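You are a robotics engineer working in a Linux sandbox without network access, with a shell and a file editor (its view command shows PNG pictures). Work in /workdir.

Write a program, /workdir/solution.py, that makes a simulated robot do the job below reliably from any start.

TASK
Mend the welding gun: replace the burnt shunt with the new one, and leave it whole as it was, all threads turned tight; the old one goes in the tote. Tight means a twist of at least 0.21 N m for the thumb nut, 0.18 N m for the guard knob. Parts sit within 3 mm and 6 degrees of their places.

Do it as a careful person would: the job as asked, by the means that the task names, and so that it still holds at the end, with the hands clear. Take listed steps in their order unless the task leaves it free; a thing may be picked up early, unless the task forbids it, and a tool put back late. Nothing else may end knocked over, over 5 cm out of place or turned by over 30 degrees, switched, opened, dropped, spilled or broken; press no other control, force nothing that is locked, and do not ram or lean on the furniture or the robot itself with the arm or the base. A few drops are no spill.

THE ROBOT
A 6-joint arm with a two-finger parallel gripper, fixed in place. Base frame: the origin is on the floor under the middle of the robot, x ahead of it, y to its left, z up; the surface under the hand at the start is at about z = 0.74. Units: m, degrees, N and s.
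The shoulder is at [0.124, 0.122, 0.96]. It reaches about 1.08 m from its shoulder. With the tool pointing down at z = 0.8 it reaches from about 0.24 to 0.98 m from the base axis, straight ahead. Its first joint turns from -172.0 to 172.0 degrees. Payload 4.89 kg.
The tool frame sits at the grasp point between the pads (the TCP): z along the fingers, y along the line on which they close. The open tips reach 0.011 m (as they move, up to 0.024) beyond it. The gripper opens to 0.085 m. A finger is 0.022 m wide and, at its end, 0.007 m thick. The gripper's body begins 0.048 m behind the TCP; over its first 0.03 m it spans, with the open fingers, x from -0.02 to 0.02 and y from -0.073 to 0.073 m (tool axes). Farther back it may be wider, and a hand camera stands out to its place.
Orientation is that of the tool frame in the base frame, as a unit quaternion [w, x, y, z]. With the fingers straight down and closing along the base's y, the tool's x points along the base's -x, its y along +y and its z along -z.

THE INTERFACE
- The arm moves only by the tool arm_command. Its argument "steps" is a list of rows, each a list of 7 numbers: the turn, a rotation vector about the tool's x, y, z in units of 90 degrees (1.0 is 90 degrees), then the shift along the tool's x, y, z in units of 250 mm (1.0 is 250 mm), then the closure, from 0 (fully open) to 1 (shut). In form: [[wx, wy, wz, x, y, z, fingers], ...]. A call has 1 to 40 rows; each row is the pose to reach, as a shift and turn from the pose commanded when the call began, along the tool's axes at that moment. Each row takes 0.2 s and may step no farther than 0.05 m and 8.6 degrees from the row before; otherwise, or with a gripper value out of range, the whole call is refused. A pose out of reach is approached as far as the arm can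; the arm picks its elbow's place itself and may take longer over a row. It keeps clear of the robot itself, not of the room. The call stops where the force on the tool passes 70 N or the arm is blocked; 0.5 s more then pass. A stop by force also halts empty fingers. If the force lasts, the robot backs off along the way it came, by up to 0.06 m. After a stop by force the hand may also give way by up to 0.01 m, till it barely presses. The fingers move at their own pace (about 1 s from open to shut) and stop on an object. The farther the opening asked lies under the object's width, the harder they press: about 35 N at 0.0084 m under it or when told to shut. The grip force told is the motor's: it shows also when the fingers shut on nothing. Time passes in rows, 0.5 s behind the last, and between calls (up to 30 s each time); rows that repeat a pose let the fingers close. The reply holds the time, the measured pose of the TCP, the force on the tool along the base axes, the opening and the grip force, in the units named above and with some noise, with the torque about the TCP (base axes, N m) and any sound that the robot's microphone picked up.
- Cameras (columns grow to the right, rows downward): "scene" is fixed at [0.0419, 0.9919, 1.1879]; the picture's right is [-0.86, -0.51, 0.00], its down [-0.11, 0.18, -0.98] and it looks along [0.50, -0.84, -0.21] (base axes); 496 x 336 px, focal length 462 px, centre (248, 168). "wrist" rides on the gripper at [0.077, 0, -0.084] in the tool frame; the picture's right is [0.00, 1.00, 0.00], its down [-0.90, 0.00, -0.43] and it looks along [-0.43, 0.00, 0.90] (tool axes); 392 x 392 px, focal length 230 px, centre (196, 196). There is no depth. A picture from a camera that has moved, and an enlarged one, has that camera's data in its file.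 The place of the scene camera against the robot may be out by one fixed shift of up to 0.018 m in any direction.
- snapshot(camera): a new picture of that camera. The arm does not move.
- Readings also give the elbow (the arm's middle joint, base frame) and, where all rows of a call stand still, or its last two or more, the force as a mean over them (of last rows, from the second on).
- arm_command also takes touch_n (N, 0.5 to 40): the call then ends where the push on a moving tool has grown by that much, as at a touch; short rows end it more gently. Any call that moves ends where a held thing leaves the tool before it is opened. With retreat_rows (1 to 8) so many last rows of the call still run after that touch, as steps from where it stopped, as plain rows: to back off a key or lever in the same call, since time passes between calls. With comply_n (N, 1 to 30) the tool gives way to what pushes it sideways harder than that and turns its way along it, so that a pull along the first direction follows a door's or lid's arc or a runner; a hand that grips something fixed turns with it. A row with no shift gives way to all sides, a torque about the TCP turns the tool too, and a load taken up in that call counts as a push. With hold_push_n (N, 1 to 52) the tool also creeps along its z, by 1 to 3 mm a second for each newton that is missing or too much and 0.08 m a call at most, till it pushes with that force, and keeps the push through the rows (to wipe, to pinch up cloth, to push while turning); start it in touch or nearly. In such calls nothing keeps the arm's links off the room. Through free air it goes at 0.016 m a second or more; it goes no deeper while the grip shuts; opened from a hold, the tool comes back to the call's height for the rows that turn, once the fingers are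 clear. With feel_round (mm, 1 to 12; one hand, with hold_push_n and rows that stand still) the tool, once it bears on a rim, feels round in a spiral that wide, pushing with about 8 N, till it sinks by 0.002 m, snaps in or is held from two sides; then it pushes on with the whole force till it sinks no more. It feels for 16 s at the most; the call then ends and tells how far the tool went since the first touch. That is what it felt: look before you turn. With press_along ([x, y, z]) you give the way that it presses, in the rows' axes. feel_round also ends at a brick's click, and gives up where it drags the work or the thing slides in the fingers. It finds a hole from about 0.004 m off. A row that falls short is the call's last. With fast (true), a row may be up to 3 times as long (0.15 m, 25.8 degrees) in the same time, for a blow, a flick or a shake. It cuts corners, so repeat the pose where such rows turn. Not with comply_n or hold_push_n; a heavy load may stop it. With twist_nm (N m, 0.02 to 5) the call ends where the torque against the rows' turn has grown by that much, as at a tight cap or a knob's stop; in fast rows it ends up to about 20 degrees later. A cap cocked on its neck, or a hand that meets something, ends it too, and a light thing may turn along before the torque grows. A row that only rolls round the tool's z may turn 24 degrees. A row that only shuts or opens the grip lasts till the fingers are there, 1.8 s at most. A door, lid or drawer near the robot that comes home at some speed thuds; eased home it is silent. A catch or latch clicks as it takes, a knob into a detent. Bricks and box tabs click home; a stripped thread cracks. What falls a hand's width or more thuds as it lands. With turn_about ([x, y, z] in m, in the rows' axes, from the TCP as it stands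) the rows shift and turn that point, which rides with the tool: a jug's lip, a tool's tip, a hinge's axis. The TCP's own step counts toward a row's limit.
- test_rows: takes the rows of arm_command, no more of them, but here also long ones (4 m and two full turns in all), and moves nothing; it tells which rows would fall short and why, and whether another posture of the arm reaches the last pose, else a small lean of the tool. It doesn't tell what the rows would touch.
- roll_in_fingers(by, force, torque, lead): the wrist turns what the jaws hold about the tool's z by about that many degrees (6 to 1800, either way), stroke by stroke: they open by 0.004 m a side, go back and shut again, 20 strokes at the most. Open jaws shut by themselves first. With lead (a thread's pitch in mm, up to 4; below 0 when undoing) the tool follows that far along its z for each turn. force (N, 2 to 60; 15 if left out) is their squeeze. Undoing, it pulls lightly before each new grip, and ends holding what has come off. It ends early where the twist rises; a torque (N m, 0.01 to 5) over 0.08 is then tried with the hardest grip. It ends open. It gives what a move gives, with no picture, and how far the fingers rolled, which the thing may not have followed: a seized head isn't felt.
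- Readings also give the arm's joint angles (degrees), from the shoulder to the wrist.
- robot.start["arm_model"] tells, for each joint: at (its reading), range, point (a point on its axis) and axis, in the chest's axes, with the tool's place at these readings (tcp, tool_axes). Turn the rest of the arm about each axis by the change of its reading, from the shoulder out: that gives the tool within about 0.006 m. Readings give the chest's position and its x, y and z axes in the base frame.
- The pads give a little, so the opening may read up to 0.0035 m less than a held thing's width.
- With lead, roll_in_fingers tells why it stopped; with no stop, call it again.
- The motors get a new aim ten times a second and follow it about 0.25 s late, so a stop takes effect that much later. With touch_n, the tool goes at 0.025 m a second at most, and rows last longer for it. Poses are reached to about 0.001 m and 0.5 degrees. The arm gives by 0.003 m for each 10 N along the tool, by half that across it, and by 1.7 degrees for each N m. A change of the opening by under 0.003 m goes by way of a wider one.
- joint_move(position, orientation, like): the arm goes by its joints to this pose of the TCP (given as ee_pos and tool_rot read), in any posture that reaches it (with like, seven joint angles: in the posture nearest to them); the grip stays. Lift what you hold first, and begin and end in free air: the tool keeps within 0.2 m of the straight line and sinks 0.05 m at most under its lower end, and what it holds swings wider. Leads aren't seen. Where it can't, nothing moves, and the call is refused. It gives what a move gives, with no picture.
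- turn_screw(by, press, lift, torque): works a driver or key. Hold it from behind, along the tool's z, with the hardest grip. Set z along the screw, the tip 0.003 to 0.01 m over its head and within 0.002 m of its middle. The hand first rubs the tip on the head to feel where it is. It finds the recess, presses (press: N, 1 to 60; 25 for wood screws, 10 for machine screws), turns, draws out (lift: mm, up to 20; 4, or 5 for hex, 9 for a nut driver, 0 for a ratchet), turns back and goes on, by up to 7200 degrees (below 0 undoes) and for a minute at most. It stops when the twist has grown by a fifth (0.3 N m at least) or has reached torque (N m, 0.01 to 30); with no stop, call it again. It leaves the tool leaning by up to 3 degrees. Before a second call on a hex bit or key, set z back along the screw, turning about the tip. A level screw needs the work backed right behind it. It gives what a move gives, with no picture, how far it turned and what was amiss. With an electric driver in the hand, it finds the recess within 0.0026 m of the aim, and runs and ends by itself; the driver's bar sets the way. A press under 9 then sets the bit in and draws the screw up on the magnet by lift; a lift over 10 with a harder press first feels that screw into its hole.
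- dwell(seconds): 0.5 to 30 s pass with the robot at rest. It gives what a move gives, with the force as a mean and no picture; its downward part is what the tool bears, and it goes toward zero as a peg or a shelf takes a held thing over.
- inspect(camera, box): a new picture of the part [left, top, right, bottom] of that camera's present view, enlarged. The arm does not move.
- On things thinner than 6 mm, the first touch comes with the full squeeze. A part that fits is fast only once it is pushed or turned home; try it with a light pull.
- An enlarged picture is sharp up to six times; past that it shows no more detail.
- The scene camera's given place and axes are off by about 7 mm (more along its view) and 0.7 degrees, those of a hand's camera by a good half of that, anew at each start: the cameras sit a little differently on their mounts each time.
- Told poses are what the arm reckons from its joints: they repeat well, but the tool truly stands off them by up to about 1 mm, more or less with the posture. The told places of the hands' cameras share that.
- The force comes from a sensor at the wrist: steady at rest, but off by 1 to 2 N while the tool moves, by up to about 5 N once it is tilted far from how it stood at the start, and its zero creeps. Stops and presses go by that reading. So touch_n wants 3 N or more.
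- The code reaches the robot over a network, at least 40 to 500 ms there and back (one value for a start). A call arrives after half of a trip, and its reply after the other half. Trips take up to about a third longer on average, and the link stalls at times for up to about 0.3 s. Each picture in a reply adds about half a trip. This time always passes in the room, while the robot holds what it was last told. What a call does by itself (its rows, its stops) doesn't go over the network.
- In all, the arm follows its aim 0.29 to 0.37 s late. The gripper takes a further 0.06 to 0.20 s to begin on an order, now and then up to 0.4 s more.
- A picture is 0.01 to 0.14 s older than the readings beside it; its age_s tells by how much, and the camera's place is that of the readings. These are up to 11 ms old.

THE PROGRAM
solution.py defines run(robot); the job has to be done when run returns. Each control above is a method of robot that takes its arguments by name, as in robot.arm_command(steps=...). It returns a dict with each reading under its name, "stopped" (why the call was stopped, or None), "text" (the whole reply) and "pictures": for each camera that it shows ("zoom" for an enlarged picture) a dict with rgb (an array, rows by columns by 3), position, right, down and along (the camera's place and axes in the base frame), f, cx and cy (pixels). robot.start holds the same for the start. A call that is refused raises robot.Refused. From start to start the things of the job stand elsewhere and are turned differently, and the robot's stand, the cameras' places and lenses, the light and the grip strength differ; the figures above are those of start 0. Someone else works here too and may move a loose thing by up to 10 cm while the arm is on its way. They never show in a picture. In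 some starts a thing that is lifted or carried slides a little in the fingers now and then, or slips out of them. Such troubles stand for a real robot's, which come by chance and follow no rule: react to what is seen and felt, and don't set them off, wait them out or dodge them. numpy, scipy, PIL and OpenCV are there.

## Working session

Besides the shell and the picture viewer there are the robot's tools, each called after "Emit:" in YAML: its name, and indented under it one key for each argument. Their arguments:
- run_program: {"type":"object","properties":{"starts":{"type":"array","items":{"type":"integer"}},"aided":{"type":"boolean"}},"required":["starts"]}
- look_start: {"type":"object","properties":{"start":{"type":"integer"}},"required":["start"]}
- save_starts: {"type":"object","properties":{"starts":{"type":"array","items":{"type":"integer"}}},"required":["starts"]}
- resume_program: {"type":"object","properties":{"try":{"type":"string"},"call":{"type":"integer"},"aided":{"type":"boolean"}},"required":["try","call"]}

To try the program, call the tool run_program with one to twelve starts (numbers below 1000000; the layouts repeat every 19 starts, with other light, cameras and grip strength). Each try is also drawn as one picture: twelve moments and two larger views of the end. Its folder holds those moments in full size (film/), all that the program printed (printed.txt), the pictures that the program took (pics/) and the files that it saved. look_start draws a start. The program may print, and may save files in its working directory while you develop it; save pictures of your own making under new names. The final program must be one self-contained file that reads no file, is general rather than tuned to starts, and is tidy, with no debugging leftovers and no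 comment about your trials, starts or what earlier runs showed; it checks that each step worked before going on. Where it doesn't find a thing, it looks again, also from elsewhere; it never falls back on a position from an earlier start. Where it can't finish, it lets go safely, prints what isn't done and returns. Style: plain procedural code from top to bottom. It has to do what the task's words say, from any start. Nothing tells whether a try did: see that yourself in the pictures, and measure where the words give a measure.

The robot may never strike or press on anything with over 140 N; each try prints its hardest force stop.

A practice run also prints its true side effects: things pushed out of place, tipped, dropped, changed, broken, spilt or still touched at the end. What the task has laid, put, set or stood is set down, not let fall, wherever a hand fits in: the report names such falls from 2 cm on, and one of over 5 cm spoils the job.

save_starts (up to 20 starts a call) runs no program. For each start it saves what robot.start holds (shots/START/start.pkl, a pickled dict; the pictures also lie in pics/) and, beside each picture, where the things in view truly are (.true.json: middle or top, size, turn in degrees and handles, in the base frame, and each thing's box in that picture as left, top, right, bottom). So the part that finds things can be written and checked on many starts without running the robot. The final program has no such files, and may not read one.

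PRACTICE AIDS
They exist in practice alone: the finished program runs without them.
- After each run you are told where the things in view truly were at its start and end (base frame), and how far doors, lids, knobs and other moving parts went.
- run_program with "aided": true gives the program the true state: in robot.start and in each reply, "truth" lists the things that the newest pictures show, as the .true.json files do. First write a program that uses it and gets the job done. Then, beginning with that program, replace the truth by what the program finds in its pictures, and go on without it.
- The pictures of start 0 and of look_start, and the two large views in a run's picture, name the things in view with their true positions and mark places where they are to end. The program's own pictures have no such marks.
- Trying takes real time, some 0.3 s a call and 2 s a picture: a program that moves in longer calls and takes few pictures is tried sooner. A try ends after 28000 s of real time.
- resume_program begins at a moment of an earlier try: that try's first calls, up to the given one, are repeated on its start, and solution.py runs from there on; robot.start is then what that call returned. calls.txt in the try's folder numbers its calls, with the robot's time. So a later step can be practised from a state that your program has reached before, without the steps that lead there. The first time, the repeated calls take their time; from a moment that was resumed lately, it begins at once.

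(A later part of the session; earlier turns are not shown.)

View /tmp/m.png

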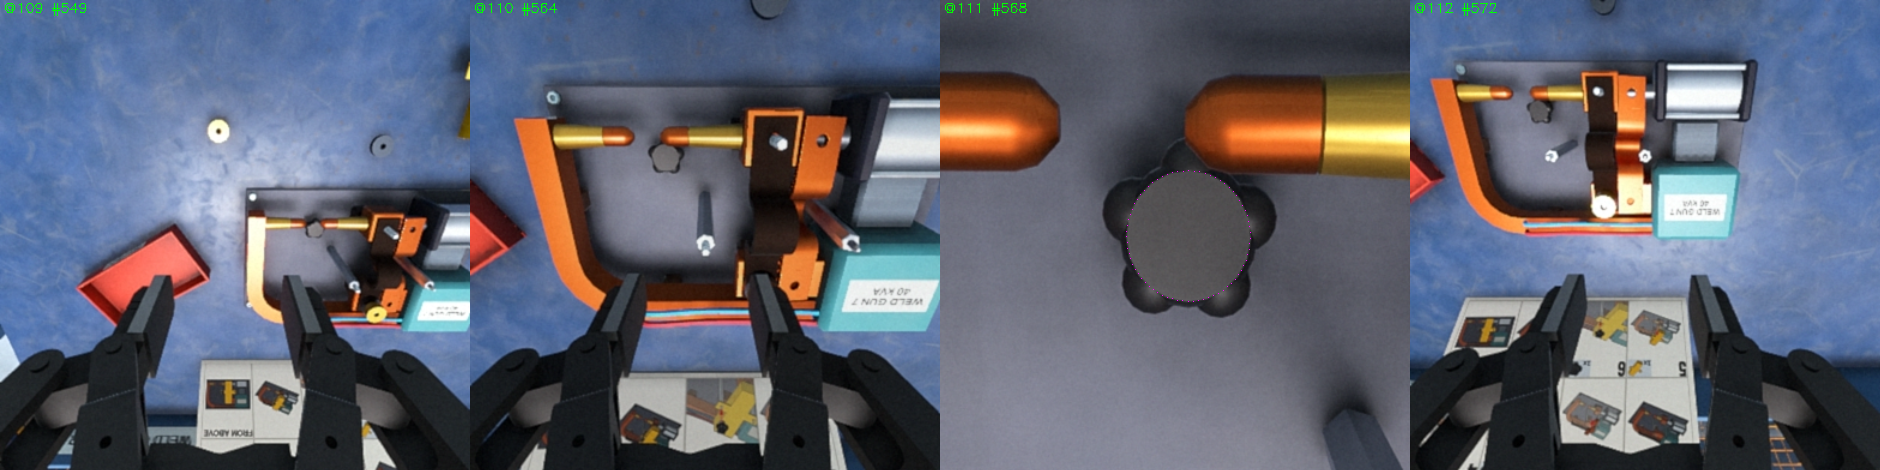

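```bash
cd /workdir/dev; sed -n 1,520p main.py
```

```text
"""Mend the welding gun: take it apart, swap the shunt, and put it together again.

Poses are 4 x 4 matrices in the base frame. A part's frame is at the middle of its underside, x along
its length. The gun's frame is on the bench under the guard's middle, x toward the leaflet.
"""
from itertools import product
from types import SimpleNamespace as Record

import cv2
import numpy as np
from numpy.linalg import inv, norm
from scipy.ndimage import maximum_filter1d
from scipy.optimize import differential_evolution, least_squares
from scipy.spatial.transform import Rotation

BENCH_Z = 0.74          # rough height of the bench; the true one is felt
FULL_OPENING = 0.085
FINGER_REACH = 0.0242   # of the shut fingertips beyond the TCP
CARRY_HEIGHT = 0.15     # above the bench; clears the knob and the guard's posts
FACET = 36              # degrees between the flats of a nut or washer
SWING = 150             # degrees that the wrist rolls to either side on a thread
TRIES = 12

# Obstacles in the gun's frame: x from, x to, y from, y to, top.
FIXTURES = [
    (-0.112, 0.130, -0.198, 0.196, 0.010),      # base plate
    (0.020, 0.122, 0.060, 0.172, 0.088),        # transformer
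    (-0.097, -0.033, 0.060, 0.175, 0.082),      # cylinder
    (-0.033, 0.020, 0.090, 0.145, 0.062),       # bridge between the two
    (-0.073, -0.057, -0.170, 0.060, 0.058),     # electrodes and piston rod
    (-0.078, 0.120, -0.195, -0.170, 0.070),     # curved arm with its hoses
    (0.060, 0.120, -0.170, -0.140, 0.070),
    (0.093, 0.120, -0.140, 0.060, 0.078),
    (-0.087, -0.043, -0.021, 0.021, 0.070),     # terminal blocks
    (0.043, 0.087, -0.021, 0.060, 0.070),
    (-0.071, -0.059, -0.006, 0.006, 0.098),     # studs
    (0.059, 0.071, -0.006, 0.006, 0.098),
    (-0.008, 0.008, -0.060, -0.044, 0.135),     # the guard's posts
    (-0.008, 0.008, 0.044, 0.060, 0.135),
    (0.160, 0.600, -0.300, 0.300, 0.090),       # room left for the leaflet, which leans back
    (0.200, 0.600, -0.300, 0.300, 0.270),
]
SEATED_SHUNT = [(-0.082, 0.082, -0.016, 0.016, 0.076), (-0.022, 0.022, -0.016, 0.016, 0.113)]
ROBOT_BODY = (-0.23, 0.23, -0.23, 0.23, 0.9)    # likewise, in the base frame
SHELF = (0.068, 0.105, 0.088)                   # the transformer's flat top, next to the rear stud
LANE = (-0.17, 0.0, 0.0)                        # the bench next to the front stud

now = Record()          # the robot, its last reading, and all that is known of the work


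class Setback(Exception):
    """A step did not work out."""


# ---------------------------------------------------------------- geometry

def pose(x=0.0, y=0.0, z=0.0, yaw=0.0):
    return nudge([x, y, z, 0.0, 0.0, np.radians(yaw)])


def nudge(values):
    """The pose for a shift and a rotation vector."""
    result = np.eye(4)
    result[:3, 3] = values[:3]
    result[:3, :3] = Rotation.from_rotvec(values[3:6]).as_matrix()
    return result


def turned(about_x=0.0, about_y=0.0):
    return nudge([0, 0, 0, *np.radians([about_x, about_y, 0])])


def pointing_down(x, y, z, yaw):
    return pose(x, y, z, yaw) @ np.diag([1.0, -1.0, -1.0, 1.0])


def raised(frame, height):
    return pose(z=height) @ frame


def apply(frame, points):
    return np.asarray(points) @ frame[:3, :3].T + frame[:3, 3]


def heading(frame):
    return np.degrees(np.arctan2(frame[1, 0], frame[0, 0]))


def tilt(frame):
    return np.degrees(np.arccos(min(1.0, abs(frame[2, 2]))))


def apart(a, b):
    return norm(a[:2, 3] - b[:2, 3])


def wrap(angle, period=360):
    return (angle + period / 2) % period - period / 2


def unit(vectors):
    return vectors / np.maximum(norm(vectors, axis=-1, keepdims=True), 1e-12)


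def lattice(xs, ys, zs):
    return np.stack(np.meshgrid(xs, ys, zs), -1).reshape(-1, 3)


def first(places):
    return next((place for place in places if place is not None), None)


# ---------------------------------------------------------------- the parts

def circle(x, y, radius, count):
    """Edge points as rows of x, y, outward normal x, y, and the height of the wall below."""
    angles = np.linspace(0, 2 * np.pi, count, endpoint=False)
    cos, sin = np.cos(angles), np.sin(angles)
    return np.column_stack([x + radius * cos, y + radius * sin, cos, sin, 0 * cos])


def sides(start, end, wall, count):
    """Edge points of a straight side (the part lies to its left) and of its three mirror images."""
    along = unit(np.subtract(end, start))
    rows = np.array([[*point, along[1], -along[0], wall] for point in np.linspace(start, end, count)])
    return np.vstack([rows * [sx, sy, sx, sy, 1] for sx in (1, -1) for sy in (1, -1)])


def patches(frame, size):
    """Bits of a box's surface, as rows of a point and the normal there times half the bit's area."""
    rows = []
    for axis in range(3):
        ticks = [(np.arange(count) + 0.5) / count - 0.5 for count in np.ceil(np.divide(size, 0.015))]
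        ticks[axis] = (-0.5, 0.5)
        points = apply(frame, lattice(*ticks) * size)
        rows += [[*point, *frame[:3, axis] * np.prod(size) / size[axis] / len(points)] for point in points]
    return rows


def drums(*rows):
    """The body of a round part, from rows of radius, bottom and top; the first is the one to grip."""
    radius, bottom, top = rows[0]
    rims = [(x, y, z) for size, *ends in rows for x, y in circle(0, 0, size, 12)[:, :2] for z in ends]
    across = [((0, 0, (bottom + top) / 2), pose(yaw=yaw)[:3, 0], 2 * radius) for yaw in range(0, 180, 15)]
    return {"drums": rows, "skin": np.array(rims), "handles": [*across, ((0, 0, top / 2), (0, 0, 1), top)]}


def is_warm(rgb):
    return rgb[..., 0] > 1.1 * rgb[..., 2]


def is_yellow(rgb):
    return is_warm(rgb) & (rgb[..., 1] > 0.72 * rgb[..., 0]) & (rgb[..., 1] > 1.15 * rgb[..., 2])


def is_yellow_or_glaring(rgb):
    return is_yellow(rgb) | (rgb[..., :2].min(-1) > 245)


def is_red(rgb):
    return is_warm(rgb) & (rgb[..., 0] > 1.25 * rgb[..., 1])


def is_copper(rgb):
    return is_warm(rgb) & (rgb[..., 0] > 110)


def is_brass(rgb):
    return (rgb[..., 0] > 0.97 * rgb[..., 2]) & (rgb[..., 0] > 110)


def is_brass_or_shaded(rgb):
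    return (rgb[..., :2].min(-1) > 0.97 * rgb[..., 2]) & (rgb[..., 1] > 0.7 * rgb[..., 0])


def is_steel(rgb):
    return rgb[..., 2] > 1.03 * rgb[..., 0]


def is_grey(rgb):
    return (np.ptp(rgb, axis=-1) < 0.2 * rgb.max(-1) + 8) & (rgb.max(-1) < 170)


def is_black(rgb):
    return is_grey(rgb) & (rgb.max(-1) < 130)


def is_dark(rgb):
    return rgb.max(-1) < 120


def is_brown(rgb):
    return is_dark(rgb) & is_warm(rgb) & (rgb[..., 0] < 3 * rgb[..., 2])


def make_kind(size, top, edges, face, colour, grasp=(0, 0, 0), width=0.0, turns=(0,), **more):
    """Describe one kind of part.

    top: height of the edges; face: points on the face that has the colour; grasp: the TCP's x, height and yaw;
    width: the opening when gripped; turns: the yaws in which the part serves equally well.
    For when it lies askew: skin: its surface; tint: its colour from any side; handles: middle, closing line
    and width of each way to grip it.
    """
    is_round = len(turns) > 2
    usual = {"pitch": 0.0, "grain": 100, "shut_to": 0.0, "flats": FULL_OPENING, "tint": colour, "weight": 0.0,
             "two_faced": False, "cells": (0.0004, 0.001) if is_round else (0.002, 0.002)}
    return Record(size=np.array(size), top=top, edges=np.vstack(edges), face=face[:, :2], colour=colour,
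                  hold=inv(pointing_down(grasp[0], 0, *grasp[1:])), width=width, turns=turns, is_round=is_round,
                  **{**usual, **more})


# pin: how far the stud stands above the seated part's underside; thread: the travel while it is engaged.
ANY_TURN = range(0, 360, 15)
KNOB = make_kind((0.035, 0.035, 0.023), 0.023, [circle(0, 0, 0.012, 72)], circle(0, 0, 0.0095, 32), is_grey,
                 (0, 0.028, 0), 0.033, ANY_TURN, pin=0.0115, pitch=0.001, thread=0.006, torque=0.38, grain=5,
                 tint=is_black, **drums((0.015, 0.009, 0.023), (0.008, 0.0, 0.009)))
NUT = make_kind((0.030, 0.030, 0.018), 0.018, [circle(0, 0, 0.0149, 72), circle(0, 0, 0.0041, 36)],
                circle(0, 0, 0.010, 16), is_brass, (0, 0.0265, 0), 0.0295, ANY_TURN,
                pin=0.012, pitch=0.00125, thread=0.0083, torque=0.42, flats=0.0293,
                tint=is_brass_or_shaded, two_faced=True, **drums((0.0147, 0.0, 0.018)))
WASHER = make_kind((0.031, 0.031, 0.010), 0.010, [circle(0, 0, 0.0155, 72), circle(0, 0, 0.0045, 36)],
                   circle(0, 0, 0.010, 16), is_steel, (0, 0.025, 0), 0.031, ANY_TURN, pin=0.022,
                   flats=0.0301, shut_to=0.024, two_faced=True, **drums((0.0155, 0.0, 0.010)))
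GUARD = make_kind((0.176, 0.132, 0.033), 0.033,
                  [sides((0.088, 0.002), (0.088, 0.026), 0.033, 6), sides((0.084, 0.028), (0.018, 0.028), 0.033, 12),
                   sides((0.014, 0.034), (0.014, 0.064), 0.002, 12), sides((0.012, 0.066), (0.001, 0.066), 0.002, 6)],
                  lattice(np.linspace(-0.08, 0.08, 9), (-0.02, 0, 0.02), 0), is_yellow_or_glaring,
                  (-0.028, 0.028, 0), 0.056, pin=0.014, weight=0.7,
                  skin=np.vstack([patches(pose(z=0.0165), (0.176, 0.056, 0.033)),
                                  *[patches(pose(0, y, 0.032), (0.028, 0.038, 0.002)) for y in (-0.047, 0.047)]]),
                  handles=[((x, 0, 0.016), (0, 1, 0), 0.056) for x in (-0.03, 0.03, -0.06, 0.06)])
SHUNT_SHAPE = ((0.164, 0.032, 0.043), 0.006,
               [sides((0.082, 0.002), (0.082, 0.014), 0.006, 6), sides((0.080, 0.016), (0.038, 0.016), 0.006, 12),
                circle(0.065, 0, 0.0049, 20), circle(-0.065, 0, 0.0049, 20)],
               lattice((-0.076, -0.054, -0.044, 0.044, 0.054, 0.076), (-0.01, 0, 0.01), 0))
SHUNT_BODY = {"skin": np.vstack([*[patches(pose(x, 0, 0.003), (0.066, 0.032, 0.006)) for x in (-0.049, 0.049)],
                                 *[patches(pose(z=0.021) @ turned(about_y=angle) @ pose(z=0.019), (0.013, 0.032, 0.006))
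                                   for angle in np.linspace(-117, 117, 7)]]),
              "handles": [((0, 0, 0.024), (1, 0, 0), 0.044), ((0, 0, 0.034), (0, 1, 0), 0.032),
                          *[((x, 0, 0.003), line, width) for x in (-0.02, 0.02, -0.04, 0.04, -0.065, 0.065)
                            for line, width in [((0, 1, 0), 0.032), ((0, 0, 1), 0.006)][:1 + (abs(x) > 0.03)]]],
              "pin": 0.028, "weight": 4.4}
NEW_SHUNT = make_kind(*SHUNT_SHAPE, is_copper, (0, 0.037, 90), 0.043, (0, 180), **SHUNT_BODY)
BURNT_SHUNT = make_kind(*SHUNT_SHAPE, is_dark, (0, 0.037, 90), 0.043, (0, 180), tint=is_brown, **SHUNT_BODY)
TOTE = make_kind((0.206, 0.106, 0.035), 0.035,
                 [sides((0.103, 0.004), (0.103, 0.050), 0.035, 10), sides((0.100, 0.053), (0.004, 0.053), 0.035, 18)],
                 lattice(np.linspace(-0.09, 0.09, 9), (-0.04, 0.04), 0), is_red)
TOTE_FLOOR = 0.004

# Name, kind, and seat in the gun's frame.
PARTS = [
    ("knob", KNOB, (0, -0.052, 0.121)),
    ("guard", GUARD, (0, 0, 0.088)),
    ("front nut", NUT, (-0.065, 0, 0.086)),
    ("rear nut", NUT, (0.065, 0, 0.086)),
    ("front washer", WASHER, (-0.065, 0, 0.076)),
    ("rear washer", WASHER, (0.065, 0, 0.076)),
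    ("burnt shunt", BURNT_SHUNT, (0, 0, 0.070)),
    ("new shunt", NEW_SHUNT, (0, 0, 0.070)),
    ("tote", TOTE, (0, 0, 0)),
]


def corners(kind):
    return lattice((-0.5, 0.5), (-0.5, 0.5), (0, 1)) * kind.size


def middle_of(kind, place):
    return apply(place, (0, 0, kind.size[2] / 2))


def level_at(kind, middle, yaw):
    """The level place of a part that has its middle here; every part looks the same after half a turn."""
    return pose(*middle, now.work_yaw + wrap(yaw - now.work_yaw, 180)) @ pose(z=-kind.size[2] / 2)


# ---------------------------------------------------------------- moving the arm

def note(reading):
    w, x, y, z = reading["tool_rot"]
    now.reading = reading
    now.tool = nudge([*reading["ee_pos"], *Rotation.from_quat([x, y, z, w]).as_rotvec()])
    return reading


def command(rows, **options):
    """Run rows of turn (degrees) and shift (m); tell whether they were stopped."""
    steps = [[*(np.divide(row[:3], 90)), *(np.divide(row[3:], 0.25)), now.closure] for row in rows]
    stopped = note(now.robot.arm_command(steps=np.array(steps).tolist(), **options))["stopped"]
    if now.held is not None:
        if stopped:
            note(now.robot.arm_command(steps=[[0, 0, 0, 0, 0, 0, now.closure]] * 4))
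        if now.reading["opening"] < now.grip - 0.004:
            part, now.held = now.held, None
            part.place, part.lost = pose(*now.tool[:2, 3], now.gun[2, 3], heading(now.tool @ now.hold)), True
            set_opening(open_width(part.kind))
            command([[0, 0, 0, 0, 0, -0.003]] * 3)
            raise Setback(f"the {part.name} slipped out of the fingers")
    return bool(stopped)


def set_opening(width):
    now.closure = float(np.clip(1 - width / FULL_OPENING, 0, 1))
    command([[0] * 6])


def wrist_axes(tool):
    """Where the wrist's last two axes meet, the direction of the link that ends there, and that of the elbow's axis."""
    middle = apply(tool, (0, 0, -0.242))
    x, y = middle[:2] - now.shoulder[:2]
    bearing = np.arctan2(y, x) - np.arcsin(0.134 / max(np.hypot(x, y), 0.2))
    across = np.array([-np.sin(bearing), np.cos(bearing), 0.0])
    return middle, unit(np.cross(tool[:3, 2], across)), across


def wrist_angle(tool):
    """The last joint's angle with the tool at this pose."""
    x, y, _ = wrist_axes(tool)[1] @ tool[:3, :3]
    return np.degrees(np.arctan2(y, -x))


def spare_reach(tool):
    wrist = apply(tool, (0, 0, -0.242)) - now.shoulder
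    return np.hypot(np.sqrt(0.815 ** 2 - wrist[2] ** 2) + 0.1, 0.127) - norm(wrist[:2])


def leaning(tool):
    """Far out, the hand leans about its closing line, by as little as leaves some reach to spare."""
    if spare_reach(tool) > 0.015:
        return tool
    return max((tool @ turned(about_y=angle) for angle in range(-30, 31, 3)),
               key=lambda option: min(spare_reach(option), 0.015) - 0.0005 * tilt(option))


def within_reach(tool):
    return pose(*unit(tool[:2, 3] - now.shoulder[:2]) * min(0.0, spare_reach(tool))) @ tool


def move(goal, step=0.04, pivot=(0, 0, 0), **options):
    """Take the pivot straight to its place at the goal, rolling the way that the wrist's range allows."""
    for _ in range(5):
        start = now.tool
        roll_by = wrap(heading(goal) - heading(start))
        roll_by += 360 * round((now.reading["joint angles"][6] - roll_by - wrist_angle(goal)) / 360)
        lean = Rotation.from_matrix((pose(yaw=-roll_by) @ goal @ inv(start))[:3, :3]).as_rotvec()
        origin, shift = apply(start, pivot), apply(goal, pivot) - apply(start, pivot)
        count = 1 + int(max(norm(shift) / step, (abs(roll_by) + np.degrees(norm(lean))) / 8))
        limit = 20 if abs(roll_by) > 160 else 38
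        rows = []
        for share in np.arange(1, min(count, limit) + 1) / count:
            between = pose(yaw=share * roll_by) @ nudge([0, 0, 0, *(share * lean)]) @ start
            between[:3, 3] = origin + share * shift - between[:3, :3] @ pivot
            relative = inv(start) @ between
            rows.append([*Rotation.from_matrix(relative[:3, :3]).as_rotvec(degrees=True), *relative[:3, 3]])
        if command(rows + rows[-1:] * 2, **options):
            return True
        if count <= limit:
            break
    return False


def go(goal, **options):
    """A move that should meet nothing."""
    if move(within_reach(goal), **options):
        now.blocked.append(now.tool)
        raise Setback("the hand met something on its way")


def lower(goal):
    """Move gently toward the goal; tell whether something was touched."""
    return move(goal, step=0.002, touch_n=4)


def roll(angle, climb, **options):
    """Roll anticlockwise as seen from above while climbing."""
    count = 1 + int(abs(angle) / 23.5)
    rows = [[0, 0, -angle * share, 0, 0, -climb * share] for share in np.arange(1, count + 1) / count]
    return command(rows + rows[-1:], **options)


def carry_height(goal=None):
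    """High enough for the guard's posts; a small part that stays on one side of them need only clear its stud."""
    part = now.held
    if part is None:
        return now.gun[2, 3] + CARRY_HEIGHT + FINGER_REACH
    if goal is not None and part.kind.is_round:
        sides = [(inv(now.gun) @ end)[0, 3] for end in (now.tool, goal)]
        if min(sides) > 0.06 or max(sides) < -0.06:
            return part.seat[2, 3] + part.kind.pin + 0.007 + now.hold[2, 3]
    hang = now.tool[2, 3] - apply(now.tool @ now.hold, corners(part.kind))[:, 2].min()
    return now.gun[2, 3] + CARRY_HEIGHT + max(FINGER_REACH, hang)


def rise():
    if now.tool[2, 3] < carry_height() - 0.005:
        go(raised(now.tool, carry_height() - now.tool[2, 3]))


def travel(goal):
    """Go up, across on the side away from the leaflet with the hand about upright, and gently down to the goal."""
    if apart(now.tool, goal) > 0.01 or abs(wrap(heading(goal) - heading(now.tool))) > 10:
        height = max(carry_height(goal), now.tool[2, 3], goal[2, 3])
        ends = [raised(end, height - end[2, 3]) for end in (now.tool, goal)]
        upright = [end if tilt(end) < 31 else pointing_down(*end[:3, 3], heading(end)) for end in ends]
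        clear = [pose(*(now.gun[:2, 0] * min(0.0, 0.07 - (inv(now.gun) @ end)[0, 3]))) @ end for end in upright]
        for waypoint in (ends[0], upright[0], *clear, upright[1], ends[1]):
            if norm(within_reach(waypoint) - now.tool) > (0.004 if waypoint is ends[0] else 0.02):
                go(waypoint)
    if goal[2, 3] < min(carry_height(), now.tool[2, 3]) - 0.005:
        go(goal, step=0.005, touch_n=8)
    elif norm(within_reach(goal) - now.tool) > 0.003:
        go(goal)


def stand_over(point, height):
    """Take the hand to this height above the bench, as nearly over the point as the leaflet allows."""
    x, y, _ = apply(inv(now.gun), point)
    x = min(x, 0.07) if height < 0.31 and abs(y) < 0.42 else x
    travel(leaning(pointing_down(*apply(now.gun, (x, y, height)), now.work_yaw)))


# ---------------------------------------------------------------- keeping clear

def finger_tips(width):
    faces = width / 2 + np.array([0.0, 0.01])
    return lattice((-0.011, 0, 0.011), [*faces, *-faces], 0.022)


def hand_body(width):
    """Points on the underside of the knuckles, body, camera and flange, in the tool's frame."""
    return np.vstack([lattice(np.linspace(-0.015, 0.015, 4), np.linspace(-1, 1, 12) * (width / 2 + 0.035), -0.01),
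                      lattice(np.linspace(-0.022, 0.022, 5), np.linspace(-0.075, 0.075, 14), -0.04),
                      lattice(np.linspace(-0.04, 0.04, 8), np.linspace(-0.06, 0.06, 11), -0.07),
                      lattice(np.linspace(0.05, 0.11, 6), np.linspace(-0.03, 0.03, 6), -0.06),
                      lattice((-0.05, 0.05), (-0.05, 0, 0.05), (-0.1, -0.15, -0.2, -0.25))])


def clearance(points, ignoring=(), fixtures=FIXTURES):
    """How far the points keep from the fixtures and the loose things; below zero where they intrude."""
    groups = [(now.gun, fixtures), (np.eye(4), [ROBOT_BODY])]
    for part in now.parts.values():
        if part.place is not None and not part.on_gun and part.name not in ignoring:
            x, y, top = part.kind.size
            groups.append((part.place, [(-x / 2, x / 2, -y / 2, y / 2, top)]))
    least = 1.0
    for frame, boxes in groups:
        x, y, z = apply(inv(frame), points).T
        for x0, x1, y0, y1, top in boxes:
            least = min(least, np.max([x0 - x, x - x1, y0 - y, y - y1, z - top], axis=0).min())
    return least


def open_width(kind):
    return kind.width + 0.017


def open_for(part):
    if abs(now.reading["opening"] - open_width(part.kind)) > 0.003:
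        rise()
        set_opening(open_width(part.kind))


def ease(part, place, tool, width):
    """How well this tool pose serves for the part at this place: by the hand's room, the arm, and past mishaps."""
    level = apply(place, part.kind.skin[:, :3])[:, 2].min()
    fixtures = FIXTURES if part.name.endswith("shunt") else FIXTURES + SEATED_SHUNT
    at_seat = norm((place - part.seat)[:3, 3]) < 0.01
    fixtures = [box for box in fixtures if now.gun[2, 3] + box[4] > level + 0.004 and not at_seat]
    middle, link, across = wrist_axes(tool)
    housings = middle - [0 * link, 0.1 * link, 0.1 * link + 0.134 * across] - [0, 0, 0.06]
    body = np.vstack([apply(tool, hand_body(width)), housings])
    room = min(clearance(np.vstack([body, apply(tool, finger_tips(width))]), (part.name, now.aside), fixtures),
               body[:, 2].min() - level)
    reach = min(spare_reach(tool), 0.1 * (norm(middle[:2] - now.shoulder[:2]) - 0.36), 0.0)
    blocked = sum(apart(tool, old) < 0.02 and abs(wrap(heading(tool) - heading(old))) < 25 for old in now.blocked)
    wrist = abs(wrist_angle(tool))
    return min(room, 3 * room, 0.01) + reach - 0.03 * blocked - (wrist > 165) - 1e-5 * wrist


def hand_pose(part, place, hold, turns=None):
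    """Of the tool poses that have the part at this place, the one with room for the hand and nearest the usual yaw."""
    def merit(tool):
        return ease(part, place, tool, open_width(part.kind)) - 2e-5 * abs(wrap(heading(tool) - now.work_yaw))

    return max((leaning(place @ pose(yaw=turn) @ inv(hold)) for turn in turns or part.kind.turns), key=merit)


def free_spot(part):
    """A place on the bench near the gun, within reach and with room all round; the lane is kept for washers."""
    outline = lattice(np.linspace(-0.5, 0.5, 9), np.linspace(-0.5, 0.5, 7), 0) * part.kind.size
    width = open_width(part.kind)
    hand = apply(inv(part.kind.hold), np.vstack([finger_tips(width), hand_body(width)]))
    best, best_merit = None, -np.inf
    for x, y, _ in lattice(np.arange(-0.33, 0.3, 0.02), np.arange(-0.52, 0.53, 0.02), 0):
        place = pose(*apply(now.gun, (x, y, 0)), now.work_yaw)
        off_lane = np.hypot(x - LANE[0], y - LANE[1])
        merit = 1.5 * min(0.2, apart(place, now.parts["new shunt"].place)) - np.hypot(x, y)
        merit = -4 * off_lane if part.kind is WASHER else merit - (off_lane < 0.1 + part.kind.size[1] / 2)
        merit -= sum(apart(place, tool) < 0.06 for tool in now.blocked)
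        if (merit + 0.32 < best_merit or (x > 0.08 and abs(y) < 0.42)
                or spare_reach(raised(place @ inv(part.kind.hold), 0.05)) < 0.015):
            continue
        room = min(clearance(apply(place, outline), (part.name,)) - 0.012,
                   clearance(apply(place, hand), (part.name,)))
        if room > 0.008 and merit + 8 * min(room, 0.04) > best_merit:
            best, best_merit = place, merit + 8 * min(room, 0.04)
    if best is None:
        raise Setback(f"there is no room on the bench for the {part.name}")
    return best


# ---------------------------------------------------------------- seeing

def make_view(picture):
    told = np.eye(4)
    told[:3, :3] = Rotation.from_matrix(np.column_stack([picture[k] for k in ("right", "down", "along")])).as_matrix()
    told[:3, 3] = picture["position"]
    image = np.asarray(picture["rgb"], np.float32)
    return Record(told=told, camera=told, image=image, seen=np.ones(image.shape[:2], np.float32),
                  f=picture["f"], centre=np.array([picture["cx"], picture["cy"]]) - 0.5)
```

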